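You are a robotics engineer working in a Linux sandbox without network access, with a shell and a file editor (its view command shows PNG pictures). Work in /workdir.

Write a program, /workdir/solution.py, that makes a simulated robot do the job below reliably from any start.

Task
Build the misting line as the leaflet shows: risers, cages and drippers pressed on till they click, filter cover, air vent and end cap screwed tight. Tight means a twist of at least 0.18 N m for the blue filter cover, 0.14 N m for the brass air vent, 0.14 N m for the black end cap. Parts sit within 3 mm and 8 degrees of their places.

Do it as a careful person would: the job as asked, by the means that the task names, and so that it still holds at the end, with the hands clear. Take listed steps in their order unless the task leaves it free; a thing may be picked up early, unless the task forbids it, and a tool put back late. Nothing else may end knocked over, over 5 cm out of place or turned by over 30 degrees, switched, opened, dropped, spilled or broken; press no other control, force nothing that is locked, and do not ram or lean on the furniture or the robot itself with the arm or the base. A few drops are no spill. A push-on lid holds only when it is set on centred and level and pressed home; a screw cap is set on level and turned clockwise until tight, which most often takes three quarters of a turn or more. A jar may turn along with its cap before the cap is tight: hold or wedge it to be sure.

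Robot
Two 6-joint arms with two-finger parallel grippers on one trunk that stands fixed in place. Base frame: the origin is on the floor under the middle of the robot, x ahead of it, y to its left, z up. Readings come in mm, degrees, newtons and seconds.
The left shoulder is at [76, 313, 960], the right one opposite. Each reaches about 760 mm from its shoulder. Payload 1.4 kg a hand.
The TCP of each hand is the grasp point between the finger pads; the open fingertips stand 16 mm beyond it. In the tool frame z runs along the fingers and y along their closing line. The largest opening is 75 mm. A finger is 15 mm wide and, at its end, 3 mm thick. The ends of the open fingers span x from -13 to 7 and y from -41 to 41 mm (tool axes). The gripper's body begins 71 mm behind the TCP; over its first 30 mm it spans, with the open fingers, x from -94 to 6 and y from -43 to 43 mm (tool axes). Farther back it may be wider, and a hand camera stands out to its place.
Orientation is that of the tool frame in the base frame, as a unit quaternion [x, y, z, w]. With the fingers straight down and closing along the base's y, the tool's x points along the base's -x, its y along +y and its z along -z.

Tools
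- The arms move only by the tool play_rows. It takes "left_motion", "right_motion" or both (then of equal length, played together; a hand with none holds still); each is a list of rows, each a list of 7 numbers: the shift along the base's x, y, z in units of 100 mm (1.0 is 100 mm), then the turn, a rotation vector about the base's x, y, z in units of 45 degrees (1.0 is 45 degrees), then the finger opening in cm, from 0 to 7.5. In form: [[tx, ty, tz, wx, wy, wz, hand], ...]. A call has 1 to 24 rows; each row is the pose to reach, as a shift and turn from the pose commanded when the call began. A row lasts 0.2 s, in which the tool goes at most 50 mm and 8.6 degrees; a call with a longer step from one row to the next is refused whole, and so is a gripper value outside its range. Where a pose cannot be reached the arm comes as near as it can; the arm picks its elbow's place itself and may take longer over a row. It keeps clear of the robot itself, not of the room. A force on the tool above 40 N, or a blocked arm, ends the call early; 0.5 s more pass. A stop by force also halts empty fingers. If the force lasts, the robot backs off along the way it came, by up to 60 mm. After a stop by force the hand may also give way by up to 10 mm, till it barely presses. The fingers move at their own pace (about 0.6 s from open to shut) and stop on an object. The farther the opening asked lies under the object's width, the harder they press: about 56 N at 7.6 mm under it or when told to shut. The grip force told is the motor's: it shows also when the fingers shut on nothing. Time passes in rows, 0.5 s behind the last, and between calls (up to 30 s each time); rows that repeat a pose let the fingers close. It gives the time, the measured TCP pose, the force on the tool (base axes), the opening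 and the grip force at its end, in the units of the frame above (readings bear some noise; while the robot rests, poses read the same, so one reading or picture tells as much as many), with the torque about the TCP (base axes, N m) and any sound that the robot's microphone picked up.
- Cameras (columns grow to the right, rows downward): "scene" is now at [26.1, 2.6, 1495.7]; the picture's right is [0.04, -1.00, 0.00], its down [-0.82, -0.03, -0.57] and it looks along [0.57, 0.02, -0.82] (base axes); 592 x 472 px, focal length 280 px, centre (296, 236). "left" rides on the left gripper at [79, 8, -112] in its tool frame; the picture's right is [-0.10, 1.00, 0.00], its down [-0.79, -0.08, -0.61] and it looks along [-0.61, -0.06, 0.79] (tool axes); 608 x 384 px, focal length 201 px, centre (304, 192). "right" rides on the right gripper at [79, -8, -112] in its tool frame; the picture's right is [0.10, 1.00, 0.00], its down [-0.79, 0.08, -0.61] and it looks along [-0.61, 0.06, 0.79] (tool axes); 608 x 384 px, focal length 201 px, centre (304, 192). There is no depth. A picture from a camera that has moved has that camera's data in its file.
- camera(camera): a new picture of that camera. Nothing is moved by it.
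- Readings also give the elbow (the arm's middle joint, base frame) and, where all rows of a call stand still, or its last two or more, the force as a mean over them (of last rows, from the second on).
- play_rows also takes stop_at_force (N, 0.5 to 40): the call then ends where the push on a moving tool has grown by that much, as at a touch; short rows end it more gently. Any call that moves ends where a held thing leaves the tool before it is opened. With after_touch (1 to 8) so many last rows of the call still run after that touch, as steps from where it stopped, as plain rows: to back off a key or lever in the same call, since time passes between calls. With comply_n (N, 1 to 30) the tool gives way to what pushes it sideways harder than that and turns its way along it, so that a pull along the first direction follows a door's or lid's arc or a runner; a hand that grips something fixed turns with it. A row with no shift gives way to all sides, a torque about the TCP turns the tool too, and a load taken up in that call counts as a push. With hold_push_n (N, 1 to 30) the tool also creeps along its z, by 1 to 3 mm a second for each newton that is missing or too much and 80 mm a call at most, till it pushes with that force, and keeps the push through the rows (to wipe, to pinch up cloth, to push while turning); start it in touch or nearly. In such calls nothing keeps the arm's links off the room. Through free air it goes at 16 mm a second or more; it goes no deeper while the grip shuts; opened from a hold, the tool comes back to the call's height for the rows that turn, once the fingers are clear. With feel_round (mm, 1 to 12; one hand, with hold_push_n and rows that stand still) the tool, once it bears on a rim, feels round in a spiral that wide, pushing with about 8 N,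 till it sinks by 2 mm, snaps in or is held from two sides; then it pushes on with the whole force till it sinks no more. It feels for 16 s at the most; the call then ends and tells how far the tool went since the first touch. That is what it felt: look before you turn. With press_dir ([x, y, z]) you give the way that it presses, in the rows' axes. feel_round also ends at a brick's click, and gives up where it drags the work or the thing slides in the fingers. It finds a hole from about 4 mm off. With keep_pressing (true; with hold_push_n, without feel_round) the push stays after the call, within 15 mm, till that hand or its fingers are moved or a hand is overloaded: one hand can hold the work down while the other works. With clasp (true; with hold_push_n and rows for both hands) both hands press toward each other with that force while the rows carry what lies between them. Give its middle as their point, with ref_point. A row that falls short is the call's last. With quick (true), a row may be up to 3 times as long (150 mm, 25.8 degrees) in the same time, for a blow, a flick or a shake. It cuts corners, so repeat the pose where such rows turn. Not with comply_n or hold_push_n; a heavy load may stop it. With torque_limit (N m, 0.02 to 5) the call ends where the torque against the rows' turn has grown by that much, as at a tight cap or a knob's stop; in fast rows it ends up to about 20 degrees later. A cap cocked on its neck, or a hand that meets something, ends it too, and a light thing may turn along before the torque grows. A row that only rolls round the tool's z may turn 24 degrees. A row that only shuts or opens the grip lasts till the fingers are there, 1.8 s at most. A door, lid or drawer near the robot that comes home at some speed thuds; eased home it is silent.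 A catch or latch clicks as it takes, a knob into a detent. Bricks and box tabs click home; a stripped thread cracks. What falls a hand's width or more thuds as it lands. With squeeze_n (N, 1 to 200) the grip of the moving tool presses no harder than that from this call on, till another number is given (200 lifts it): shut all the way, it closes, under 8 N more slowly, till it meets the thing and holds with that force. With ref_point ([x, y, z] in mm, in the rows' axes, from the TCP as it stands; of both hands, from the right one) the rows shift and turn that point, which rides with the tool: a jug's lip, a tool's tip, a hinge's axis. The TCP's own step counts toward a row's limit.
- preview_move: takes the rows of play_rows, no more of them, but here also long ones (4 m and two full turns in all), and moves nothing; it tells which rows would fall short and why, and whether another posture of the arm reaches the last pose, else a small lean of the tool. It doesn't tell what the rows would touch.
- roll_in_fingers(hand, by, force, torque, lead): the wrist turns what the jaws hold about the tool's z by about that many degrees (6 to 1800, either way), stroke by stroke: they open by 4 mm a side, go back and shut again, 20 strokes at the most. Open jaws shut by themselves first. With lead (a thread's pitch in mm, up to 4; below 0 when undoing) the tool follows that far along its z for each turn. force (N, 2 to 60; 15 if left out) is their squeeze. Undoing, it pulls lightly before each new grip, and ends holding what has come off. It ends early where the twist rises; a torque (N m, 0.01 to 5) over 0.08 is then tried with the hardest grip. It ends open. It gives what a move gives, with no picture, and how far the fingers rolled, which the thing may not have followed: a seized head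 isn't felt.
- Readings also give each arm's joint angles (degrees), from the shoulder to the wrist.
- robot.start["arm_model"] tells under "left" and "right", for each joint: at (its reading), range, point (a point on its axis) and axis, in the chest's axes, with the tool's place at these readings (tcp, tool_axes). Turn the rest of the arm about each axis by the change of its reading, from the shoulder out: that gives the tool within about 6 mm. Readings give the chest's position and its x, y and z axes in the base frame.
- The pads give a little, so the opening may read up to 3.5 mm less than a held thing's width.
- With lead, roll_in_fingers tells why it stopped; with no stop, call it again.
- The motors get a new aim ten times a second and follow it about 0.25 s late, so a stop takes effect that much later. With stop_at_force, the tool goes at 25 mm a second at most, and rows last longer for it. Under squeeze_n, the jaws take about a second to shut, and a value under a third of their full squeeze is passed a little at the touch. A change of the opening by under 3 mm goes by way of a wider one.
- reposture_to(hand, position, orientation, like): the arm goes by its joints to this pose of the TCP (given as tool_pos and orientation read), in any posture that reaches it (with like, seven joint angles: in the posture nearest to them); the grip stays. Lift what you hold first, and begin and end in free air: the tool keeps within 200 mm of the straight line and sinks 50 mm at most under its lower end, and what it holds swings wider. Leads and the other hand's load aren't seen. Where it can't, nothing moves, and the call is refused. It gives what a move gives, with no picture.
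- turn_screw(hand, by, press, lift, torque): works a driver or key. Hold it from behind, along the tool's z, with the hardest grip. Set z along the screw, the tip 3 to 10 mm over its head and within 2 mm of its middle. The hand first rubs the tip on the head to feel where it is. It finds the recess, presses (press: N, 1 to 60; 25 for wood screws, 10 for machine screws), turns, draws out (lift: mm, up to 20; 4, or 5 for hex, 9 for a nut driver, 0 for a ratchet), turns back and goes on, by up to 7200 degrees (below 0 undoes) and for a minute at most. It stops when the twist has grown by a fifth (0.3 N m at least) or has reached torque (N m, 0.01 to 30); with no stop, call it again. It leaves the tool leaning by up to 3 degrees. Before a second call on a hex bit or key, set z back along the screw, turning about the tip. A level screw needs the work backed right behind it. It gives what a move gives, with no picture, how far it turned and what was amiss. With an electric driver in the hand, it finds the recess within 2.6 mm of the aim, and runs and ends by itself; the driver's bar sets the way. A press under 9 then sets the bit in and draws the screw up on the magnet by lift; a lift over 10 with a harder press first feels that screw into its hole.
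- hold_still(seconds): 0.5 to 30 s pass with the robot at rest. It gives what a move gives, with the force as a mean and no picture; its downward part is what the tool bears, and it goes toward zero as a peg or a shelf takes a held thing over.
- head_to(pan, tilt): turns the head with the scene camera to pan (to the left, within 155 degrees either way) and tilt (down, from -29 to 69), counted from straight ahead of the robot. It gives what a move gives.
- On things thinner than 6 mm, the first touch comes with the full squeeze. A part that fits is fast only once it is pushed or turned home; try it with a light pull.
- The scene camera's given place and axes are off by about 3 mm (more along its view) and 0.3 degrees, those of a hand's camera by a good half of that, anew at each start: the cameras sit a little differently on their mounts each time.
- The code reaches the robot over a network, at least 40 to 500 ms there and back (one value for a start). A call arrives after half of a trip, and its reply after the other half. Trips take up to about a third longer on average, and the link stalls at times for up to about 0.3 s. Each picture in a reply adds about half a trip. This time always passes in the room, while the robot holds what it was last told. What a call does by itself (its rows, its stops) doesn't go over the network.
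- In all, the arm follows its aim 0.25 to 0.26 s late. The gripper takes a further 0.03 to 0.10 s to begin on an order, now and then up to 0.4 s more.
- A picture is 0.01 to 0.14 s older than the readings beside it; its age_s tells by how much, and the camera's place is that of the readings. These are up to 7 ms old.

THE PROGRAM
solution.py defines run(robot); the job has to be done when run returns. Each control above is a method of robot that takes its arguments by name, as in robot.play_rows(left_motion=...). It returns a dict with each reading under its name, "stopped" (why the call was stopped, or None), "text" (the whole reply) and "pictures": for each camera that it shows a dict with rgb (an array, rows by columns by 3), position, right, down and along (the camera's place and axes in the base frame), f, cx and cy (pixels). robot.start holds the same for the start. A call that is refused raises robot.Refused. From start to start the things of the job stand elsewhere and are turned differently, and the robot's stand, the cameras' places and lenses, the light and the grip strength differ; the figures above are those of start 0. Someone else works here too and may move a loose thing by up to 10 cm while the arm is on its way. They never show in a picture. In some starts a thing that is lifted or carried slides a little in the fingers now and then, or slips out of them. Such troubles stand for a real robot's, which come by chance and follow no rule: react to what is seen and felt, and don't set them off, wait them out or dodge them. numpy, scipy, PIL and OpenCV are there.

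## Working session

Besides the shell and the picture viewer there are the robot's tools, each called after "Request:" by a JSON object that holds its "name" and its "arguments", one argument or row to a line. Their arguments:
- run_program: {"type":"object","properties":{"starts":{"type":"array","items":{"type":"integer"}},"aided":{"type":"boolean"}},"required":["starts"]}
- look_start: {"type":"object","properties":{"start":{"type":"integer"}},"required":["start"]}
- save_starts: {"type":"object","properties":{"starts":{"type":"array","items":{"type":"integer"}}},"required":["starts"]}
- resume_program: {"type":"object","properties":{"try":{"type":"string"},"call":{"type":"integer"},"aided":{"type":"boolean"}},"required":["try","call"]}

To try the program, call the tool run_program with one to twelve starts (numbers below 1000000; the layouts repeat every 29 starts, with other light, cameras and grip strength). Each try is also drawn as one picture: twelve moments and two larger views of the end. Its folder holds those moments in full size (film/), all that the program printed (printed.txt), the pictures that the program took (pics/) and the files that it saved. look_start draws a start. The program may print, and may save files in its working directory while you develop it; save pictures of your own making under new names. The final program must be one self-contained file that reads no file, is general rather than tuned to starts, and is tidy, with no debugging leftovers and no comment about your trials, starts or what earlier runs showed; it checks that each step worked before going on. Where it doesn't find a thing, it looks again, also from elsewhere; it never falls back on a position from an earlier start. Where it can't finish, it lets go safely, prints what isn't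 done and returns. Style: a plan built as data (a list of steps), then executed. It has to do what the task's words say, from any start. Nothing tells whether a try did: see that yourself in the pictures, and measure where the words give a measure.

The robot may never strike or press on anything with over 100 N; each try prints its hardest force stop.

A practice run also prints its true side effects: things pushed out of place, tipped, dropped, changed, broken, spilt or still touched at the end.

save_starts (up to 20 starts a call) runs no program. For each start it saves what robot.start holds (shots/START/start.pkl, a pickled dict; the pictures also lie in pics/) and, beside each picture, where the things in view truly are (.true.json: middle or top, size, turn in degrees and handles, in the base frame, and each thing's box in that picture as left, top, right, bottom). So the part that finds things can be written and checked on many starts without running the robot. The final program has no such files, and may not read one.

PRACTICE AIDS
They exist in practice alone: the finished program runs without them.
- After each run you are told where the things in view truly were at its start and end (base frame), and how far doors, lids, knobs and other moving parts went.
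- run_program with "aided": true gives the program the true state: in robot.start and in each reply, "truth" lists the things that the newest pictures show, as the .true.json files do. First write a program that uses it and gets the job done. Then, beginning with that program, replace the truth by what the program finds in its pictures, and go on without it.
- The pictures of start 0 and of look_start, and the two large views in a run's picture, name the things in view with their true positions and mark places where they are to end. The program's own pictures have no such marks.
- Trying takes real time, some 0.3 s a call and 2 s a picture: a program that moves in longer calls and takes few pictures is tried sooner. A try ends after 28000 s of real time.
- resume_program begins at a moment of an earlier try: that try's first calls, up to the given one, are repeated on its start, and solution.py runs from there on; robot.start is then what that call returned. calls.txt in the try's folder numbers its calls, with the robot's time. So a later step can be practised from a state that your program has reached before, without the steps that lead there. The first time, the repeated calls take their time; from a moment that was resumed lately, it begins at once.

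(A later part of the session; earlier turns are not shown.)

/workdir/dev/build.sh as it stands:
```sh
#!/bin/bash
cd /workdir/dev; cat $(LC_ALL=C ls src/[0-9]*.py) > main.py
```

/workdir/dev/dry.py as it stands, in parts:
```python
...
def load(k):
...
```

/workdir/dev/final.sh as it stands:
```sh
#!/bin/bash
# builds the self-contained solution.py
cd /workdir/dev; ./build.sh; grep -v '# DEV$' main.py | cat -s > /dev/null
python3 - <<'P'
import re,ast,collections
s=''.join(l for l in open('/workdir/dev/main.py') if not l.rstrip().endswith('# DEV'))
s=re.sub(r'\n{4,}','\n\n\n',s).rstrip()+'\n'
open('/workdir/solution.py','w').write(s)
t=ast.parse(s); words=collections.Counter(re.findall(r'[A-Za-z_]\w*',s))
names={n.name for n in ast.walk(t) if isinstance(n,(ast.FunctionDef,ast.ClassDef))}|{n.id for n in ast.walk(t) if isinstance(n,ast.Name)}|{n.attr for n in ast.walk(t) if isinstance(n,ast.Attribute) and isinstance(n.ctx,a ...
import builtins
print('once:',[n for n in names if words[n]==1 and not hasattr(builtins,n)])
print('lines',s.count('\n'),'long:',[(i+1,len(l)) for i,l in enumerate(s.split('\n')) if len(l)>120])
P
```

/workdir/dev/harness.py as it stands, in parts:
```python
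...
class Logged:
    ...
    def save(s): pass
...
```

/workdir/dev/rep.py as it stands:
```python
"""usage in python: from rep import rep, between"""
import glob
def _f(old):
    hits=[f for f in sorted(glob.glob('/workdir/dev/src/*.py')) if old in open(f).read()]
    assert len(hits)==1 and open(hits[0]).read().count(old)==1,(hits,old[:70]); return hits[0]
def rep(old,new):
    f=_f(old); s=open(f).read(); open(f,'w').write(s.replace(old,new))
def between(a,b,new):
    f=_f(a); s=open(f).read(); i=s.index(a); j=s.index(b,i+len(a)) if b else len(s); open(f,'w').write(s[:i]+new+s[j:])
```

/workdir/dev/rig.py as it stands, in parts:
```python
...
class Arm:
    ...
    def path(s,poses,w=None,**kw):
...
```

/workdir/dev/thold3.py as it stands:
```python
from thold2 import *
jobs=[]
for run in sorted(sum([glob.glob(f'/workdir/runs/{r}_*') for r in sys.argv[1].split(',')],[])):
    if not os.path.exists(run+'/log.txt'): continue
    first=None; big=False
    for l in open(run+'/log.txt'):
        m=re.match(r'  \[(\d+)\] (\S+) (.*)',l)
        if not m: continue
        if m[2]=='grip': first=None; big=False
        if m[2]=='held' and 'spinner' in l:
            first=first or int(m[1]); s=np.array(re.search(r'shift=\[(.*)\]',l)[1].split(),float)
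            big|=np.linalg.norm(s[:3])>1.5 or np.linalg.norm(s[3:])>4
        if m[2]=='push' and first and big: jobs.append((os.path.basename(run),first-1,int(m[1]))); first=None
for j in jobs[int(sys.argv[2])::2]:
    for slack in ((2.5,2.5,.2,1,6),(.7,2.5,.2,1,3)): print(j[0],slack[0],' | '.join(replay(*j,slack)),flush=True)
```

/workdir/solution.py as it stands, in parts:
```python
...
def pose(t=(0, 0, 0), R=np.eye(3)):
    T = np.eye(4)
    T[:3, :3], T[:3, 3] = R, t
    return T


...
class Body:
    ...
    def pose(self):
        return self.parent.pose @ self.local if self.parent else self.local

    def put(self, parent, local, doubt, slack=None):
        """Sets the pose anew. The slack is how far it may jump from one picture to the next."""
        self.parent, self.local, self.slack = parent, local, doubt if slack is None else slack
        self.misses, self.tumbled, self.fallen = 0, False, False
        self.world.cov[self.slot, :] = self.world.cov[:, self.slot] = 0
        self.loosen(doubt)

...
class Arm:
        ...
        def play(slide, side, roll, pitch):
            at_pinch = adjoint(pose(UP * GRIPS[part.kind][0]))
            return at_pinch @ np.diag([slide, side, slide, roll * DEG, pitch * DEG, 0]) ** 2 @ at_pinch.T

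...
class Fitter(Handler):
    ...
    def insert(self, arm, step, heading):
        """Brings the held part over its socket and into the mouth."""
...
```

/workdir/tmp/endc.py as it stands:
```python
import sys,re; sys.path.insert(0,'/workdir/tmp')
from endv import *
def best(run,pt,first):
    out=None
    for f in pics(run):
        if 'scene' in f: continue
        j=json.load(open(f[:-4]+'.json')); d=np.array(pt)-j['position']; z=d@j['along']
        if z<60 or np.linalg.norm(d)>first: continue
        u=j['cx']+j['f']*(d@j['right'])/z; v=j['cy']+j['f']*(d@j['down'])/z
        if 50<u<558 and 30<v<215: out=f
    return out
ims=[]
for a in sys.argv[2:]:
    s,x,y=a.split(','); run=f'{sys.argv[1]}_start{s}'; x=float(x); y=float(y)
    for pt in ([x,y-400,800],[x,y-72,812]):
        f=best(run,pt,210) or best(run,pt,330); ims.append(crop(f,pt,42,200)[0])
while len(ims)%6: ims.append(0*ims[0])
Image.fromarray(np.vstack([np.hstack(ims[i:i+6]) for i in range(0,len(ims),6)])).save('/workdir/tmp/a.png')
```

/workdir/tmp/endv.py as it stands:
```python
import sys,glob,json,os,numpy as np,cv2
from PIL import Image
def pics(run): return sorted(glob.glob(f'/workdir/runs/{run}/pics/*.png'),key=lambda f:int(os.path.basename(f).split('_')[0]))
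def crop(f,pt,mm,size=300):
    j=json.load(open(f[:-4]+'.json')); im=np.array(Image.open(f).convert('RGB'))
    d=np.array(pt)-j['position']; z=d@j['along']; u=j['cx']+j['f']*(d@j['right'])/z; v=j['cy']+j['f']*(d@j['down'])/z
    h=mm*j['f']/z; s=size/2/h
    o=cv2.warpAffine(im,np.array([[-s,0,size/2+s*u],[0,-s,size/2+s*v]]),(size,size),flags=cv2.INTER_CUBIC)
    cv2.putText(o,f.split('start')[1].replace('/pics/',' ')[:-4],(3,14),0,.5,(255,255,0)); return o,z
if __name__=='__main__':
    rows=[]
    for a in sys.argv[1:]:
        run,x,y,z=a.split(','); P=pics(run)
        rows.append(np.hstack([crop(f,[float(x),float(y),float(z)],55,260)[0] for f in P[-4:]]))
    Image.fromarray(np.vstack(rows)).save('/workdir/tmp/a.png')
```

```bash
cd /workdir/dev && python3 - <<'E'
from rep import rep
rep('''            faint = part.kind == "spinner"      # too small and pale for a picture to tell how far off it is
            part.put(self, pose(local[:3, 3] * [1, 0, 1], np.c_[np.cross([0, 1, 0], up), [0, 1, 0], up]),
                     play(0.6, 0.25, 0.6, 1, 1.5), play(0.7, 0.2, 2.5, 1, 3) if faint else play(2.5, 0.2, 2.5, 1, 6))
''','''            # The spinner is too small and pale for a picture to tell its distance or its pitch.
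            ahead, pitch = (0.7, 1.5) if part.kind == "spinner" else (2.5, 6)
            part.put(self, pose(local[:3, 3] * [1, 0, 1], np.c_[np.cross([0, 1, 0], up), [0, 1, 0], up]),
                     play(0.6, 0.25, 0.6, 1, 1.5), play(ahead, 0.2, 2.5, 1, pitch))
''')
E
./build.sh; sed -i 's/for slack in ((2.5,2.5,.2,1,6),(.7,2.5,.2,1,3))/for slack in ((.7,2.5,.2,1,1.5),)/' thold3.py; (python3 thold3.py 045,047,048,049 0 > ../tmp/o1.txt 2>&1 &); timeout 200 python3 thold3.py 045,047,048,049 1 | cut -c1-200; sleep 3; cut -c1-200 ../tmp/o1.txt; ./final.sh; cd ..; diff tmp/final_v7.py solution.py; awk 'length>120' solution.py | wc -l; cp solution.py tmp/final_v8.py; python3 -c "import solution"
```

```text
045_start3021 0.7 849:0.70 x0.0 z-0.1 p0 | 852:0.89 x0.2 z-0.2 p0 | 860:0.72 x0.3 z0.2 p3 | 868:0.65 x0.5 z0.1 p3
045_start3030 0.7 775:0.58 x0.0 z-0.1 p-0 | 778:0.81 x0.0 z-0.0 p-0 | 782:0.44 x-0.0 z-0.0 p-0 | 790:0.68 x-0.0 z-0.1 p0
045_start3034 0.7 864:0.83 x-0.1 z-0.1 p0 | 867:0.61 x-0.1 z-0.1 p0 | 873:0.64 x-0.1 z-0.1 p0 | 889:0.64 x-0.0 z-0.2 p0 | 902:0.67 x-0.0 z-0.2 p0 | 918:0.70 x-0.0 z-0.2 p1 | 933:0.88 x-0.0 z-0.2 p1
047_start4006 0.7 885:0.77 x7.7 z-1.5 p-1 | 889:0.59 x6.2 z-1.4 p-0 | 898:0.37 x6.2 z-1.4 p-0
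047_start4024 0.7 766:0.67 x0.2 z0.8 p0 | 769:0.73 x0.2 z0.8 p0 | 775:0.19 x0.2 z0.8 p0 | 776:0.19 x0.2 z0.8 p0 | 783:0.68 x0.2 z0.8 p0
047_start4026 0.7 825:0.70 x0.1 z0.0 p0 | 828:0.69 x0.1 z0.0 p-0 | 837:0.34 x0.1 z0.0 p-0 | 846:0.74 x0.1 z0.0 p0
048_start5029 0.7 846:0.63 x0.1 z-0.1 p-0 | 849:0.72 x0.1 z-0.1 p0 | 853:0.33 x0.1 z-0.1 p0 | 862:0.88 x0.2 z-0.1 p0
045_start3018 0.7 920:0.66 x-0.3 z-0.6 p-0 | 923:0.56 x-0.2 z-0.6 p-0 | 931:0.36 x-0.2 z-0.6 p-0 | 939:0.57 x-0.1 z-0.7 p-1
045_start3029 0.7 1076:0.50 x0.1 z0.6 p0 | 1079:0.85 x0.2 z0.6 p-0 | 1087:0.61 x0.1 z0.1 p-3 | 1095:0.60 x-0.3 z-0.3 p-2
045_start3030 0.7 839:0.64 x-0.0 z-0.1 p-0 | 842:0.81 x-0.1 z-0.2 p1 | 850:0.38 x-0.1 z-0.2 p1 | 857:0.70 x-0.2 z-0.2 p1
047_start4006 0.7 828:0.63 x0.2 z0.3 p0 | 831:0.72 x0.2 z0.3 p0 | 834:0.56 x0.3 z0.3 p0 | 848:0.32 x0.3 z0.3 p0 | 863:0.76 x0.4 z0.3 p0 | 878:0.61 x0.5 z0.3 p0
047_start4013 0.7 865:0.67 x0.1 z0.1 p0 | 868:0.73 x-0.0 z0.1 p1 | 875:0.24 x-0.0 z0.1 p1 | 876:0.23 x-0.0 z0.1 p1 | 884:0.60 x-0.0 z0.1 p0
047_start4024 0.7 859:0.67 x0.1 z0.7 p1 | 862:0.71 x0.1 z0.7 p1 | 869:0.70 x0.1 z0.6 p1 | 882:0.70 x0.1 z0.6 p1
048_start5025 0.7 859:0.85 x0.0 z0.3 p1 | 862:0.72 x-0.0 z0.2 p1 | 868:0.50 x-0.0 z0.2 p1 | 876:0.84 x-0.0 z0.2 p1
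049_start5043 0.7 929:0.71 x0.1 z0.4 p0 | 932:0.64 x0.1 z0.4 p1 | 936:0.62 x0.2 z0.4 p1 | 944:0.65 x0.2 z0.3 p2
once: []
lines 2052 long: []
1171c1171
<         def play(slide, side, roll, pitch):
---
>         def play(ahead, side, down, roll, pitch):
1173c1173
<             return at_pinch @ np.diag([slide, side, slide, roll * DEG, pitch * DEG, 0]) ** 2 @ at_pinch.T
---
>             return at_pinch @ np.diag([ahead, side, down, roll * DEG, pitch * DEG, 0]) ** 2 @ at_pinch.T
1176c1176
<             part.put(self, local, play(1.5, 1.5, 5, 5), play(3, 3, 12, 12))
---
>             part.put(self, local, play(1.5, 1.5, 1.5, 5, 5), play(3, 3, 3, 12, 12))
1178a1179,1180
>             # The spinner is too small and pale for a picture to tell its distance or its pitch.
>             ahead, pitch = (0.7, 1.5) if part.kind == "spinner" else (2.5, 6)
1180c1182
<                      play(0.6, 0.25, 1.0, 1.5), play(2.5, 0.2, 1.0, 6))
---
>                      play(0.6, 0.25, 0.6, 1, 1.5), play(ahead, 0.2, 2.5, 1, pitch))
0
```

Request:
{"name": "run_program", "arguments": {
  "starts": [6028,6029,6030,6031,6032,6033,6034,6035,6036,6037,6038,6049]
}}

```text
start 6028: the program ran to its end; ended at 2182 s after 1062 calls; force stops 0; side effects: none; picture: runs/054_start6028/film.png
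truly, at the start (base frame, mm): orange nozzle middle [528.0, -93.0, 768.0], turned -115.0 degrees; white spinner middle [466.0, 80.0, 745.0], turned -107.0 degrees; orange nozzle middle [510.0, -132.0, 768.0], turned -115.0 degrees; white spinner middle [407.0, 60.0, 745.0], turned -106.0 degrees; orange nozzle middle [492.0, -171.0, 768.0], turned -115.0 degrees; white spinner middle [451.0, 40.0, 745.0], turned -106.0 degrees; filter screen middle [559.0, 288.0, 775.0], turned -74.0 degrees; rubber seal middle [417.0, 215.0, 758.0], turned -92.0 degrees; green riser middle [525.0, 72.0, 790.0], turned -86.0 degrees; grey cage middle [561.0, -321.0, 761.0], turned -110.0 degrees; yellow riser middle [520.0, 162.0, 790.0], turned -86.0 degrees; grey cage middle [539.0, -254.0, 761.0], turned -77.0 degrees; blue riser middle [522.0, 117.0, 790.0], turned -86.0 degrees; grey cage middle [750.0, -239.0, 761.0], turned -88.0 degrees; red dripper middle [528.0, 27.0, 764.0], turned -86.0 degrees; red dripper middle [531.0, -18.0, 764.0], turned -86.0 degrees
truly, at the end (base frame, mm): orange nozzle middle [625.0, -20.0, 881.0], turned -110.0 degrees; orange nozzle middle [626.0, 100.0, 881.0], turned -91.0 degrees; white spinner middle [626.0, 99.0, 892.0], turned -91.0 degrees; orange nozzle middle [625.0, 40.0, 881.0], turned -92.0 degrees; white spinner middle [625.0, 40.0, 892.0], turned -96.0 degrees; rubber seal middle [625.0, 230.0, 797.0], turned -86.0 degrees; green riser middle [625.0, 100.0, 833.0], turned -81.0 degrees; grey cage middle [625.0, 40.0, 888.0], turned -76.0 degrees; yellow riser middle [625.0, 40.0, 833.0], turned -96.0 degrees; grey cage middle [625.0, 100.0, 888.0], turned -47.0 degrees; blue riser middle [625.0, -20.0, 833.0], turned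 -104.0 degrees; grey cage middle [625.0, -20.0, 888.0], turned -67.0 degrees; red dripper middle [625.0, -115.0, 807.0], turned -116.0 degrees; red dripper middle [625.0, -73.0, 807.0], turned -96.0 degrees; blue filter cover middle [625.0, 230.0, 839.0], turned -90.0 degrees; brass air vent middle [625.0, 158.0, 814.0], turned -64.0 degrees
The misting line is built.

start 6029: the program ran to its end; ended at 1934 s after 1069 calls; force stops 0; side effects: none; picture: runs/054_start6029/film.png
truly, at the start (base frame, mm): orange nozzle middle [523.0, -122.0, 768.0], turned -111.0 degrees; white spinner middle [407.0, 135.0, 745.0], turned -92.0 degrees; orange nozzle middle [508.0, -162.0, 768.0], turned -111.0 degrees; white spinner middle [387.0, -5.0, 745.0], turned -95.0 degrees; orange nozzle middle [493.0, -203.0, 768.0], turned -111.0 degrees; white spinner middle [427.0, -30.0, 745.0], turned -101.0 degrees; filter screen middle [566.0, 297.0, 775.0], turned -115.0 degrees; rubber seal middle [441.0, 260.0, 758.0], turned -107.0 degrees; green riser middle [500.0, 72.0, 790.0], turned -80.0 degrees; grey cage middle [574.0, -327.0, 761.0], turned -75.0 degrees; yellow riser middle [485.0, 160.0, 790.0], turned -80.0 degrees; grey cage middle [594.0, -265.0, 761.0], turned -79.0 degrees; blue riser middle [493.0, 116.0, 790.0], turned -80.0 degrees; grey cage middle [671.0, -266.0, 761.0], turned -121.0 degrees; red dripper middle [508.0, 27.0, 764.0], turned -80.0 degrees; red dripper middle [515.0, -17.0, 764.0], turned -80.0 degrees
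truly, at the end (base frame, mm): orange nozzle middle [626.0, 100.0, 881.0], turned -89.0 degrees; white spinner middle [625.0, 41.0, 892.0], turned -91.0 degrees; orange nozzle middle [625.0, 40.0, 881.0], turned -88.0 degrees; white spinner middle [626.0, 99.0, 892.0], turned -73.0 degrees; orange nozzle middle [625.0, -20.0, 881.0], turned -97.0 degrees; white spinner middle [625.0, -19.0, 892.0], turned -113.0 degrees; rubber seal middle [625.0, 230.0, 797.0], turned -108.0 degrees; green riser middle [625.0, 100.0, 833.0], turned -74.0 degrees; grey cage middle [625.0, 100.0, 888.0], turned -38.0 degrees; yellow riser middle [625.0, 40.0, 833.0], turned -87.0 degrees; grey cage middle [625.0, -20.0, 888.0], turned -56.0 degrees; blue riser middle [625.0, -20.0, 833.0], turned -99.0 degrees; grey cage middle [625.0, 40.0, 888.0], turned -93.0 degrees; red dripper middle [625.0, -115.0, 807.0], turned -124.0 degrees; red dripper middle [625.0, -73.0, 807.0], turned -90.0 degrees; blue filter cover middle [625.0, 230.0, 839.0], turned -98.0 degrees
vent: the vent isn't where it was
The misting line is built.

start 6030: the program ran to its end; ended at 2180 s after 1075 calls; force stops 0; side effects: none; picture: runs/054_start6030/film.png
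truly, at the start (base frame, mm): orange nozzle middle [529.0, -99.0, 768.0], turned -82.0 degrees; white spinner middle [424.0, 181.0, 745.0], turned -73.0 degrees; orange nozzle middle [535.0, -142.0, 768.0], turned -82.0 degrees; white spinner middle [421.0, 29.0, 745.0], turned -99.0 degrees; orange nozzle middle [541.0, -185.0, 768.0], turned -82.0 degrees; white spinner middle [419.0, -31.0, 745.0], turned -98.0 degrees; filter screen middle [550.0, 300.0, 775.0], turned -125.0 degrees; rubber seal middle [454.0, 260.0, 758.0], turned -95.0 degrees; green riser middle [484.0, 97.0, 790.0], turned -86.0 degrees; grey cage middle [611.0, -319.0, 761.0], turned -59.0 degrees; yellow riser middle [478.0, 187.0, 790.0], turned -86.0 degrees; grey cage middle [532.0, -281.0, 761.0], turned -118.0 degrees; blue riser middle [481.0, 142.0, 790.0], turned -86.0 degrees; grey cage middle [751.0, -197.0, 761.0], turned -102.0 degrees; red dripper middle [488.0, 53.0, 764.0], turned -86.0 degrees; red dripper middle [491.0, 8.0, 764.0], turned -86.0 degrees
truly, at the end (base frame, mm): orange nozzle middle [625.0, 100.0, 881.0], turned -63.0 degrees; orange nozzle middle [626.0, 40.0, 881.0], turned -62.0 degrees; white spinner middle [626.0, 40.0, 892.0], turned -87.0 degrees; orange nozzle middle [625.0, -21.0, 881.0], turned -70.0 degrees; white spinner middle [625.0, 101.0, 892.0], turned -75.0 degrees; rubber seal middle [625.0, 230.0, 797.0], turned -71.0 degrees; green riser middle [625.0, 100.0, 833.0], turned -81.0 degrees; grey cage middle [625.0, 40.0, 888.0], turned -25.0 degrees; yellow riser middle [625.0, 40.0, 833.0], turned -97.0 degrees; grey cage middle [625.0, 100.0, 888.0], turned -84.0 degrees; blue riser middle [625.0, -20.0, 833.0], turned -106.0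 degrees; grey cage middle [625.0, -20.0, 888.0], turned -92.0 degrees; red dripper middle [625.0, -115.0, 807.0], turned -149.0 degrees; red dripper middle [625.0, -73.0, 807.0], turned -101.0 degrees; blue filter cover middle [625.0, 230.0, 839.0], turned -110.0 degrees; brass air vent middle [625.0, 158.0, 814.0], turned -58.0 degrees
The misting line is built.

start 6031: the program ran to its end; ended at 2372 s after 1136 calls; force stops 0; side effects: none; picture: runs/054_start6031/film.png
truly, at the start (base frame, mm): orange nozzle middle [520.0, -120.0, 768.0], turned -88.0 degrees; white spinner middle [554.0, 104.0, 745.0], turned -108.0 degrees; orange nozzle middle [521.0, -163.0, 768.0], turned -88.0 degrees; white spinner middle [397.0, 103.0, 745.0], turned -90.0 degrees; orange nozzle middle [522.0, -206.0, 768.0], turned -88.0 degrees; white spinner middle [539.0, -35.0, 745.0], turned -84.0 degrees; filter screen middle [413.0, 216.0, 775.0], turned -82.0 degrees; rubber seal middle [527.0, 263.0, 758.0], turned -108.0 degrees; green riser middle [485.0, 93.0, 790.0], turned -88.0 degrees; grey cage middle [475.0, -267.0, 761.0], turned -100.0 degrees; yellow riser middle [482.0, 183.0, 790.0], turned -88.0 degrees; grey cage middle [589.0, -289.0, 761.0], turned -88.0 degrees; blue riser middle [484.0, 138.0, 790.0], turned -88.0 degrees; grey cage middle [660.0, -301.0, 761.0], turned -64.0 degrees; red dripper middle [487.0, 48.0, 764.0], turned -88.0 degrees; red dripper middle [489.0, 3.0, 764.0], turned -88.0 degrees
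truly, at the end (base frame, mm): orange nozzle middle [625.0, 100.0, 881.0], turned -66.0 degrees; white spinner middle [626.0, 39.0, 892.0], turned -111.0 degrees; orange nozzle middle [625.0, 39.0, 881.0], turned -66.0 degrees; white spinner middle [625.0, 101.0, 892.0], turned -79.0 degrees; orange nozzle middle [625.0, -20.0, 881.0], turned -76.0 degrees; white spinner middle [625.0, -20.0, 892.0], turned -86.0 degrees; rubber seal middle [625.0, 230.0, 797.0], turned -99.0 degrees; green riser middle [625.0, 100.0, 833.0], turned -82.0 degrees; grey cage middle [625.0, 100.0, 888.0], turned -67.0 degrees; yellow riser middle [625.0, 40.0, 833.0], turned -97.0 degrees; grey cage middle [625.0, -20.0, 888.0], turned -62.0 degrees; blue riser middle [625.0, -20.0, 833.0], turned -108.0 degrees; grey cage middle [625.0, 40.0, 888.0], turned -31.0 degrees; red dripper middle [625.0, -115.0, 807.0], turned -122.0 degrees; red dripper middle [625.0, -73.0, 807.0], turned -102.0 degrees; blue filter cover middle [625.0, 230.0, 839.0], turned -146.0 degrees
The misting line is built.

start 6032: the program ran to its end; ended at 2036 s after 1006 calls; force stops 0; side effects: none; picture: runs/054_start6032/film.png
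truly, at the start (base frame, mm): orange nozzle middle [513.0, -68.0, 768.0], turned -105.0 degrees; white spinner middle [406.0, 112.0, 745.0], turned -91.0 degrees; orange nozzle middle [502.0, -109.0, 768.0], turned -105.0 degrees; white spinner middle [388.0, 34.0, 745.0], turned -104.0 degrees; orange nozzle middle [491.0, -151.0, 768.0], turned -105.0 degrees; white spinner middle [430.0, 24.0, 745.0], turned -83.0 degrees; filter screen middle [544.0, 382.0, 775.0], turned -108.0 degrees; rubber seal middle [475.0, 265.0, 758.0], turned -81.0 degrees; green riser middle [495.0, 97.0, 790.0], turned -98.0 degrees; grey cage middle [418.0, -250.0, 761.0], turned -77.0 degrees; yellow riser middle [508.0, 186.0, 790.0], turned -98.0 degrees; grey cage middle [585.0, -282.0, 761.0], turned -56.0 degrees; blue riser middle [502.0, 141.0, 790.0], turned -98.0 degrees; grey cage middle [664.0, -251.0, 761.0], turned -77.0 degrees; red dripper middle [489.0, 52.0, 764.0], turned -98.0 degrees; red dripper middle [482.0, 8.0, 764.0], turned -98.0 degrees
truly, at the end (base frame, mm): orange nozzle middle [625.0, -20.0, 881.0], turned -106.0 degrees; white spinner middle [625.0, -20.0, 892.0], turned -114.0 degrees; orange nozzle middle [626.0, 40.0, 881.0], turned -88.0 degrees; white spinner middle [626.0, 100.0, 892.0], turned -87.0 degrees; orange nozzle middle [626.0, 100.0, 881.0], turned -80.0 degrees; white spinner middle [626.0, 40.0, 892.0], turned -71.0 degrees; rubber seal middle [625.0, 230.0, 797.0], turned -89.0 degrees; green riser middle [625.0, 100.0, 833.0], turned -94.0 degrees; grey cage middle [625.0, 100.0, 888.0], turned -39.0 degrees; yellow riser middle [625.0, 40.0, 833.0], turned -109.0 degrees; grey cage middle [625.0, 40.0, 888.0], turned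 -27.0 degrees; blue riser middle [625.0, -20.0, 833.0], turned -116.0 degrees; grey cage middle [625.0, -20.0, 888.0], turned -53.0 degrees; red dripper middle [625.0, -115.0, 807.0], turned -120.0 degrees; red dripper middle [625.0, -73.0, 807.0], turned -113.0 degrees; blue filter cover middle [625.0, 230.0, 839.0], turned -114.0 degrees
The misting line is built.

start 6033: the program ran to its end; ended at 2299 s after 1053 calls; force stops 0; side effects: none; picture: runs/054_start6033/film.png
truly, at the start (base frame, mm): orange nozzle middle [552.0, -110.0, 768.0], turned -116.0 degrees; white spinner middle [414.0, 91.0, 745.0], turned -78.0 degrees; orange nozzle middle [533.0, -148.0, 768.0], turned -116.0 degrees; white spinner middle [406.0, 160.0, 745.0], turned -116.0 degrees; orange nozzle middle [514.0, -187.0, 768.0], turned -116.0 degrees; white spinner middle [432.0, 12.0, 745.0], turned -95.0 degrees; filter screen middle [489.0, 341.0, 775.0], turned -86.0 degrees; rubber seal middle [513.0, 277.0, 758.0], turned -88.0 degrees; green riser middle [496.0, 82.0, 790.0], turned -99.0 degrees; grey cage middle [415.0, -183.0, 761.0], turned -106.0 degrees; yellow riser middle [509.0, 171.0, 790.0], turned -99.0 degrees; grey cage middle [599.0, -278.0, 761.0], turned -65.0 degrees; blue riser middle [502.0, 126.0, 790.0], turned -99.0 degrees; grey cage middle [711.0, -186.0, 761.0], turned -68.0 degrees; red dripper middle [489.0, 37.0, 764.0], turned -99.0 degrees; red dripper middle [482.0, -7.0, 764.0], turned -99.0 degrees
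truly, at the end (base frame, mm): orange nozzle middle [626.0, 100.0, 881.0], turned -97.0 degrees; white spinner middle [626.0, 40.0, 892.0], turned -72.0 degrees; orange nozzle middle [626.0, 40.0, 881.0], turned -97.0 degrees; white spinner middle [626.0, -21.0, 892.0], turned -144.0 degrees; orange nozzle middle [625.0, -21.0, 881.0], turned -101.0 degrees; white spinner middle [626.0, 100.0, 892.0], turned -77.0 degrees; rubber seal middle [625.0, 229.0, 797.0], turned -118.0 degrees; green riser middle [625.0, 100.0, 833.0], turned -92.0 degrees; grey cage middle [625.0, 100.0, 888.0], turned -73.0 degrees; yellow riser middle [625.0, 40.0, 833.0], turned -107.0 degrees; grey cage middle [625.0, 40.0, 888.0], turned -37.0 degrees; blue riser middle [625.0, -20.0, 833.0], turned -116.0 degrees; grey cage middle [625.0, -20.0, 888.0], turned -38.0 degrees; red dripper middle [625.0, -115.0, 807.0], turned -125.0 degrees; red dripper middle [625.0, -73.0, 807.0], turned -112.0 degrees; blue filter cover middle [625.0, 230.0, 839.0], turned -140.0 degrees
The misting line is built.

start 6034: the program ran to its end; ended at 1989 s after 1055 calls; force stops 0; side effects: none; picture: runs/054_start6034/film.png
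truly, at the start (base frame, mm): orange nozzle middle [502.0, -115.0, 768.0], turned -66.0 degrees; white spinner middle [416.0, 104.0, 745.0], turned -100.0 degrees; orange nozzle middle [520.0, -154.0, 768.0], turned -66.0 degrees; white spinner middle [417.0, 42.0, 745.0], turned -87.0 degrees; orange nozzle middle [537.0, -194.0, 768.0], turned -66.0 degrees; white spinner middle [482.0, -48.0, 745.0], turned -115.0 degrees; filter screen middle [552.0, 381.0, 775.0], turned -98.0 degrees; rubber seal middle [458.0, 277.0, 758.0], turned -130.0 degrees; green riser middle [507.0, 98.0, 790.0], turned -78.0 degrees; grey cage middle [400.0, -185.0, 761.0], turned -94.0 degrees; yellow riser middle [488.0, 185.0, 790.0], turned -78.0 degrees; grey cage middle [573.0, -298.0, 761.0], turned -58.0 degrees; blue riser middle [497.0, 142.0, 790.0], turned -78.0 degrees; grey cage middle [780.0, -279.0, 761.0], turned -100.0 degrees; red dripper middle [517.0, 54.0, 764.0], turned -78.0 degrees; red dripper middle [526.0, 10.0, 764.0], turned -78.0 degrees
truly, at the end (base frame, mm): orange nozzle middle [625.0, 100.0, 881.0], turned -44.0 degrees; white spinner middle [626.0, 40.0, 892.0], turned -96.0 degrees; orange nozzle middle [625.0, 40.0, 881.0], turned -47.0 degrees; white spinner middle [625.0, 100.0, 892.0], turned -70.0 degrees; orange nozzle middle [625.0, -20.0, 881.0], turned -52.0 degrees; white spinner middle [625.0, -20.0, 892.0], turned -119.0 degrees; rubber seal middle [625.0, 230.0, 797.0], turned -133.0 degrees; green riser middle [625.0, 100.0, 833.0], turned -74.0 degrees; grey cage middle [625.0, 100.0, 888.0], turned -58.0 degrees; yellow riser middle [625.0, 40.0, 833.0], turned -88.0 degrees; grey cage middle [625.0, 40.0, 888.0], turned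 -27.0 degrees; blue riser middle [625.0, -20.0, 833.0], turned -96.0 degrees; grey cage middle [625.0, -20.0, 888.0], turned -76.0 degrees; red dripper middle [625.0, -115.0, 807.0], turned -124.0 degrees; red dripper middle [625.0, -73.0, 807.0], turned -89.0 degrees; blue filter cover middle [625.0, 230.0, 839.0], turned -82.0 degrees
vent: the vent isn't where it was
The misting line is built.

start 6035: the program ran to its end; ended at 1885 s after 1006 calls; force stops 0; side effects: none; picture: runs/054_start6035/film.png
truly, at the start (base frame, mm): orange nozzle middle [511.0, -164.0, 768.0], turned -94.0 degrees; white spinner middle [406.0, 21.0, 745.0], turned -91.0 degrees; orange nozzle middle [507.0, -207.0, 768.0], turned -94.0 degrees; white spinner middle [430.0, -28.0, 745.0], turned -93.0 degrees; orange nozzle middle [504.0, -250.0, 768.0], turned -94.0 degrees; white spinner middle [426.0, -73.0, 745.0], turned -111.0 degrees; filter screen middle [644.0, 332.0, 775.0], turned -53.0 degrees; rubber seal middle [549.0, 218.0, 758.0], turned -91.0 degrees; green riser middle [512.0, 49.0, 790.0], turned -102.0 degrees; grey cage middle [426.0, -194.0, 761.0], turned -64.0 degrees; yellow riser middle [531.0, 137.0, 790.0], turned -102.0 degrees; grey cage middle [704.0, -270.0, 761.0], turned -100.0 degrees; blue riser middle [522.0, 93.0, 790.0], turned -102.0 degrees; grey cage middle [528.0, -317.0, 761.0], turned -79.0 degrees; red dripper middle [503.0, 5.0, 764.0], turned -102.0 degrees; red dripper middle [494.0, -39.0, 764.0], turned -102.0 degrees
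truly, at the end (base frame, mm): orange nozzle middle [626.0, 50.0, 881.0], turned -73.0 degrees; white spinner middle [626.0, 50.0, 892.0], turned -76.0 degrees; orange nozzle middle [625.0, -71.0, 881.0], turned -83.0 degrees; white spinner middle [625.0, -70.0, 892.0], turned -108.0 degrees; orange nozzle middle [626.0, -10.0, 881.0], turned -73.0 degrees; white spinner middle [626.0, -10.0, 892.0], turned -116.0 degrees; rubber seal middle [624.0, 180.0, 797.0], turned -92.0 degrees; green riser middle [625.0, 50.0, 833.0], turned -98.0 degrees; grey cage middle [625.0, 50.0, 888.0], turned -34.0 degrees; yellow riser middle [625.0, -10.0, 833.0], turned -111.0 degrees; grey cage middle [625.0, -70.0, 888.0], turned -67.0 degrees; blue riser middle [625.0, -70.0, 833.0], turned -120.0 degrees; grey cage middle [625.0, -10.0, 888.0], turned -50.0 degrees; red dripper middle [625.0, -165.0, 807.0], turned -164.0 degrees; red dripper middle [625.0, -123.0, 807.0], turned -115.0 degrees; blue filter cover middle [625.0, 180.0, 839.0], turned -93.0 degrees
The misting line is built.

start 6036: the program ran to its end; ended at 1967 s after 1053 calls; force stops 0; side effects: none; picture: runs/054_start6036/film.png
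truly, at the start (base frame, mm): orange nozzle middle [509.0, -102.0, 768.0], turned -98.0 degrees; white spinner middle [450.0, 137.0, 745.0], turned -96.0 degrees; orange nozzle middle [503.0, -145.0, 768.0], turned -98.0 degrees; white spinner middle [439.0, 43.0, 745.0], turned -66.0 degrees; orange nozzle middle [496.0, -188.0, 768.0], turned -98.0 degrees; white spinner middle [450.0, -17.0, 745.0], turned -79.0 degrees; filter screen middle [570.0, 262.0, 775.0], turned -77.0 degrees; rubber seal middle [505.0, 277.0, 758.0], turned -95.0 degrees; green riser middle [499.0, 100.0, 790.0], turned -90.0 degrees; grey cage middle [403.0, -243.0, 761.0], turned -95.0 degrees; yellow riser middle [500.0, 190.0, 790.0], turned -90.0 degrees; grey cage middle [455.0, -270.0, 761.0], turned -130.0 degrees; blue riser middle [499.0, 145.0, 790.0], turned -90.0 degrees; red dripper middle [499.0, 55.0, 764.0], turned -90.0 degrees; red dripper middle [499.0, 10.0, 764.0], turned -90.0 degrees; blue filter cover middle [679.0, 382.0, 779.0], turned -74.0 degrees
truly, at the end (base frame, mm): orange nozzle middle [625.0, 40.0, 881.0], turned -81.0 degrees; white spinner middle [626.0, 39.0, 892.0], turned -97.0 degrees; orange nozzle middle [625.0, 99.0, 881.0], turned -74.0 degrees; white spinner middle [625.0, -19.0, 892.0], turned -82.0 degrees; orange nozzle middle [625.0, -20.0, 881.0], turned -85.0 degrees; white spinner middle [625.0, 99.0, 892.0], turned -60.0 degrees; rubber seal middle [624.0, 230.0, 797.0], turned -99.0 degrees; green riser middle [625.0, 100.0, 833.0], turned -86.0 degrees; grey cage middle [625.0, 100.0, 888.0], turned -56.0 degrees; yellow riser middle [625.0, 40.0, 833.0], turned -101.0 degrees; grey cage middle [625.0, 40.0, 888.0],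 turned -104.0 degrees; blue riser middle [625.0, -20.0, 833.0], turned -109.0 degrees; grey cage middle [625.0, -20.0, 888.0], turned -52.0 degrees; red dripper middle [625.0, -115.0, 807.0], turned -124.0 degrees; red dripper middle [625.0, -73.0, 807.0], turned -102.0 degrees; blue filter cover middle [625.0, 230.0, 839.0], turned -104.0 degrees
The misting line is built.

start 6037: the program ran to its end; ended at 2359 s after 1158 calls; force stops 0; side effects: none; picture: runs/054_start6037/film.png
truly, at the start (base frame, mm): orange nozzle middle [488.0, -127.0, 768.0], turned -91.0 degrees; white spinner middle [389.0, 110.0, 745.0], turned -88.0 degrees; orange nozzle middle [487.0, -170.0, 768.0], turned -91.0 degrees; white spinner middle [446.0, 127.0, 745.0], turned -79.0 degrees; orange nozzle middle [486.0, -213.0, 768.0], turned -91.0 degrees; white spinner middle [390.0, -23.0, 745.0], turned -65.0 degrees; filter screen middle [551.0, 233.0, 775.0], turned -95.0 degrees; rubber seal middle [459.0, 283.0, 758.0], turned -91.0 degrees; green riser middle [522.0, 72.0, 790.0], turned -94.0 degrees; grey cage middle [454.0, -273.0, 761.0], turned -106.0 degrees; yellow riser middle [527.0, 162.0, 790.0], turned -94.0 degrees; grey cage middle [520.0, -301.0, 761.0], turned -79.0 degrees; blue riser middle [525.0, 117.0, 790.0], turned -94.0 degrees; grey cage middle [694.0, -177.0, 761.0], turned -117.0 degrees; red dripper middle [519.0, 28.0, 764.0], turned -94.0 degrees; red dripper middle [516.0, -17.0, 764.0], turned -94.0 degrees
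truly, at the end (base frame, mm): orange nozzle middle [626.0, 40.0, 881.0], turned -72.0 degrees; white spinner middle [626.0, 40.0, 892.0], turned -84.0 degrees; orange nozzle middle [625.0, 100.0, 881.0], turned -61.0 degrees; white spinner middle [626.0, -20.0, 892.0], turned -101.0 degrees; orange nozzle middle [626.0, -20.0, 881.0], turned -75.0 degrees; white spinner middle [625.0, 101.0, 892.0], turned -39.0 degrees; rubber seal middle [625.0, 230.0, 797.0], turned -95.0 degrees; green riser middle [625.0, 100.0, 833.0], turned -88.0 degrees; grey cage middle [625.0, 100.0, 888.0], turned -70.0 degrees; yellow riser middle [625.0, 40.0, 833.0], turned -104.0 degrees; grey cage middle [625.0, 40.0, 888.0], turned -47.0 degrees; blue riser middle [625.0, -20.0, 833.0], turned -110.0 degrees; grey cage middle [625.0, -20.0, 888.0], turned -90.0 degrees; red dripper middle [625.0, -115.0, 807.0], turned -125.0 degrees; red dripper middle [625.0, -73.0, 807.0], turned -103.0 degrees; blue filter cover middle [625.0, 230.0, 839.0], turned -76.0 degrees
The misting line is built.

start 6038: the program ran to its end; ended at 2076 s after 1000 calls; force stops 0; side effects: none; picture: runs/054_start6038/film.png
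truly, at the start (base frame, mm): orange nozzle middle [490.0, -109.0, 768.0], turned -71.0 degrees; white spinner middle [445.0, 76.0, 745.0], turned -121.0 degrees; orange nozzle middle [504.0, -149.0, 768.0], turned -71.0 degrees; white spinner middle [405.0, 146.0, 745.0], turned -112.0 degrees; orange nozzle middle [517.0, -190.0, 768.0], turned -71.0 degrees; white spinner middle [463.0, 28.0, 745.0], turned -55.0 degrees; filter screen middle [525.0, 232.0, 775.0], turned -82.0 degrees; rubber seal middle [421.0, 232.0, 758.0], turned -93.0 degrees; green riser middle [537.0, 71.0, 790.0], turned -84.0 degrees; grey cage middle [430.0, -251.0, 761.0], turned -85.0 degrees; yellow riser middle [528.0, 160.0, 790.0], turned -84.0 degrees; grey cage middle [590.0, -237.0, 761.0], turned -92.0 degrees; blue riser middle [533.0, 116.0, 790.0], turned -84.0 degrees; grey cage middle [660.0, -304.0, 761.0], turned -71.0 degrees; red dripper middle [542.0, 26.0, 764.0], turned -84.0 degrees; red dripper middle [546.0, -19.0, 764.0], turned -84.0 degrees
truly, at the end (base frame, mm): orange nozzle middle [625.0, 40.0, 881.0], turned -53.0 degrees; white spinner middle [626.0, -19.0, 892.0], turned -139.0 degrees; orange nozzle middle [625.0, 100.0, 881.0], turned -47.0 degrees; white spinner middle [625.0, 40.0, 892.0], turned -112.0 degrees; orange nozzle middle [625.0, -20.0, 881.0], turned -58.0 degrees; white spinner middle [625.0, 100.0, 892.0], turned -41.0 degrees; rubber seal middle [624.0, 230.0, 797.0], turned -90.0 degrees; green riser middle [625.0, 100.0, 833.0], turned -78.0 degrees; grey cage middle [625.0, 100.0, 888.0], turned -48.0 degrees; yellow riser middle [625.0, 40.0, 833.0], turned -94.0 degrees; grey cage middle [625.0, -20.0, 888.0], turned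 -72.0 degrees; blue riser middle [625.0, -20.0, 833.0], turned -100.0 degrees; grey cage middle [625.0, 40.0, 888.0], turned -40.0 degrees; red dripper middle [625.0, -115.0, 807.0], turned -156.0 degrees; red dripper middle [625.0, -73.0, 807.0], turned -92.0 degrees; blue filter cover middle [625.0, 230.0, 839.0], turned -141.0 degrees
The misting line is built.

start 6049: the program ran to its end; ended at 2007 s after 1051 calls; force stops 0; side effects: none; picture: runs/054_start6049/film.png
truly, at the start (base frame, mm): orange nozzle middle [500.0, -108.0, 768.0], turned -87.0 degrees; white spinner middle [394.0, 100.0, 745.0], turned -93.0 degrees; orange nozzle middle [502.0, -151.0, 768.0], turned -87.0 degrees; white spinner middle [426.0, 23.0, 745.0], turned -72.0 degrees; orange nozzle middle [505.0, -194.0, 768.0], turned -87.0 degrees; white spinner middle [403.0, -69.0, 745.0], turned -72.0 degrees; filter screen middle [604.0, 378.0, 775.0], turned -72.0 degrees; rubber seal middle [464.0, 287.0, 758.0], turned -96.0 degrees; green riser middle [523.0, 86.0, 790.0], turned -99.0 degrees; grey cage middle [415.0, -195.0, 761.0], turned -96.0 degrees; yellow riser middle [538.0, 174.0, 790.0], turned -99.0 degrees; grey cage middle [550.0, -268.0, 761.0], turned -116.0 degrees; blue riser middle [530.0, 130.0, 790.0], turned -99.0 degrees; grey cage middle [676.0, -283.0, 761.0], turned -96.0 degrees; red dripper middle [516.0, 41.0, 764.0], turned -99.0 degrees; red dripper middle [509.0, -3.0, 764.0], turned -99.0 degrees
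truly, at the end (base frame, mm): orange nozzle middle [625.0, 99.0, 881.0], turned -63.0 degrees; white spinner middle [626.0, 40.0, 892.0], turned -87.0 degrees; orange nozzle middle [626.0, 40.0, 881.0], turned -64.0 degrees; white spinner middle [625.0, -20.0, 892.0], turned -86.0 degrees; orange nozzle middle [625.0, -20.0, 881.0], turned -73.0 degrees; white spinner middle [626.0, 99.0, 892.0], turned -46.0 degrees; rubber seal middle [624.0, 230.0, 797.0], turned -102.0 degrees; green riser middle [625.0, 100.0, 833.0], turned -94.0 degrees; grey cage middle [625.0, 100.0, 888.0], turned -60.0 degrees; yellow riser middle [625.0, 40.0, 833.0], turned -110.0 degrees; grey cage middle [625.0, 40.0, 888.0], turned -88.0 degrees; blue riser middle [625.0, -20.0, 833.0], turned -115.0 degrees; grey cage middle [625.0, -20.0, 888.0], turned -72.0 degrees; red dripper middle [625.0, -115.0, 807.0], turned -158.0 degrees; red dripper middle [625.0, -73.0, 807.0], turned -111.0 degrees; blue filter cover middle [625.0, 230.0, 839.0], turned -126.0 degrees
The misting line is built.
```

```bash
cd /workdir && python3 tmp/endv.py 054_start6028,625,-20,885 054_start6030,625,-20,885 && cp tmp/a.png tmp/c1.png && python3 tmp/endc.py 054 6028,625,230 6029,625,230 6030,625,230 6031,625,230 6032,625,230 6033,625,230 6034,625,230 6035,625,180 6036,625,230 6037,625,230 6038,625,230 6049,625,230 && cp tmp/a.png tmp/c2.png
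```

```text
(no output)
```

View /workdir/tmp/c1.png

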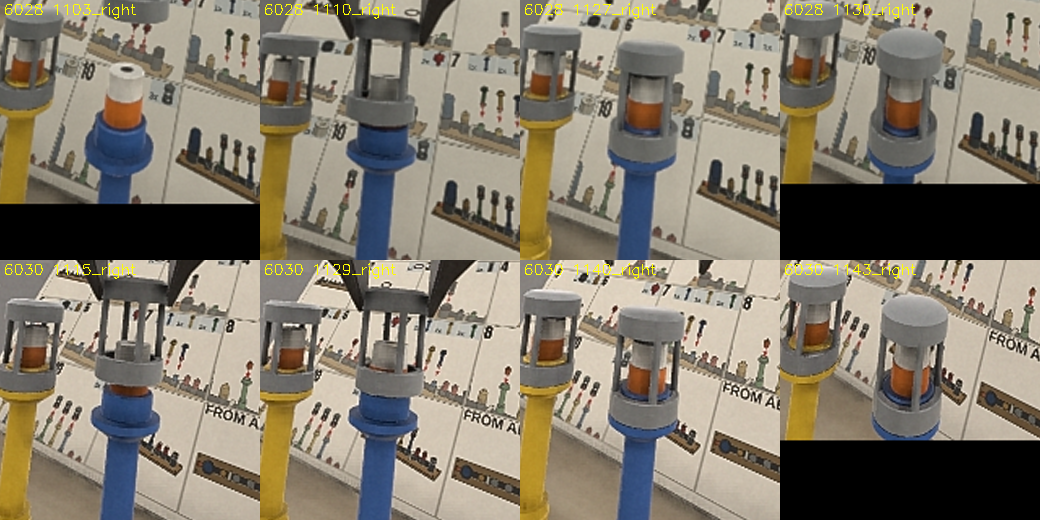

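View /workdir/tmp/c2.png

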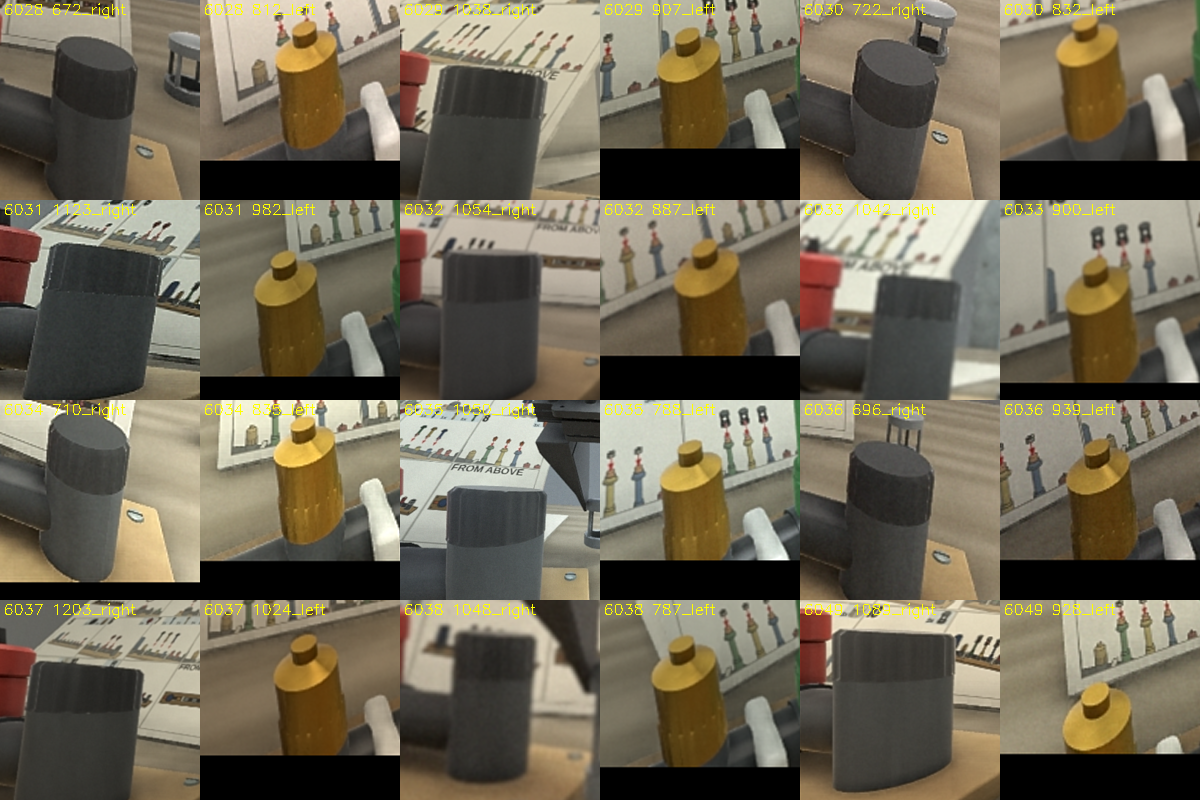

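```bash
cd /workdir && cat > tmp/scr.py <<'E'
import sys; sys.path.insert(0,'/workdir/tmp')
from endv import *
ims=[]
for s in (6028,6029,6030,6031,6032,6033,6034,6035,6036,6037,6038,6049):
    pt=np.array([625,180 if s==6035 else 230,830.]); last=None
    for f in pics(f'054_start{s}'):
        if 'scene' in f: continue
        j=json.load(open(f[:-4]+'.json')); d=pt-j['position']; z=d@j['along']
        if z<60 or np.linalg.norm(d)>230: continue
        u=j['cx']+j['f']*(d@j['right'])/z; v=j['cy']+j['f']*(d@j['down'])/z
        if not(50<u<558 and 30<v<215): continue
        o=crop(f,pt,60,240)[0]; c=o[100:140,100:140].reshape(-1,3).mean(0)
        if c[2]>1.6*c[0] and last is not None: break
        last=o
    ims.append(last)
Image.fromarray(np.vstack([np.hstack(ims[i:i+6]) for i in (0,6)])).save('/workdir/tmp/a.png')
E
python3 tmp/scr.py; cmp solution.py tmp/final_v8.py && cmp solution.py runs/054_start6049/solution.py && echo "validated file in place"; grep -n "open(\|truth\|DEV\|note(\|pickle" solution.py | head; cat runs/054_*/printed.txt | sort | uniq -c
```

```text
validated file in place
     12 The misting line is built.
      2 vent: the vent isn't where it was
```

View /workdir/tmp/a.png

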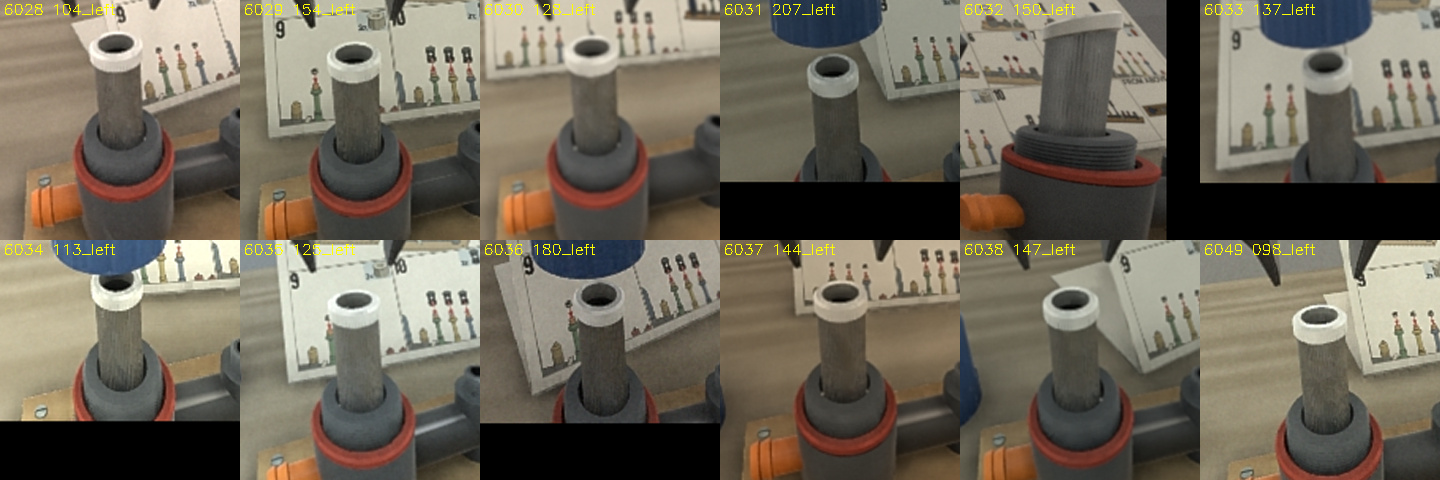

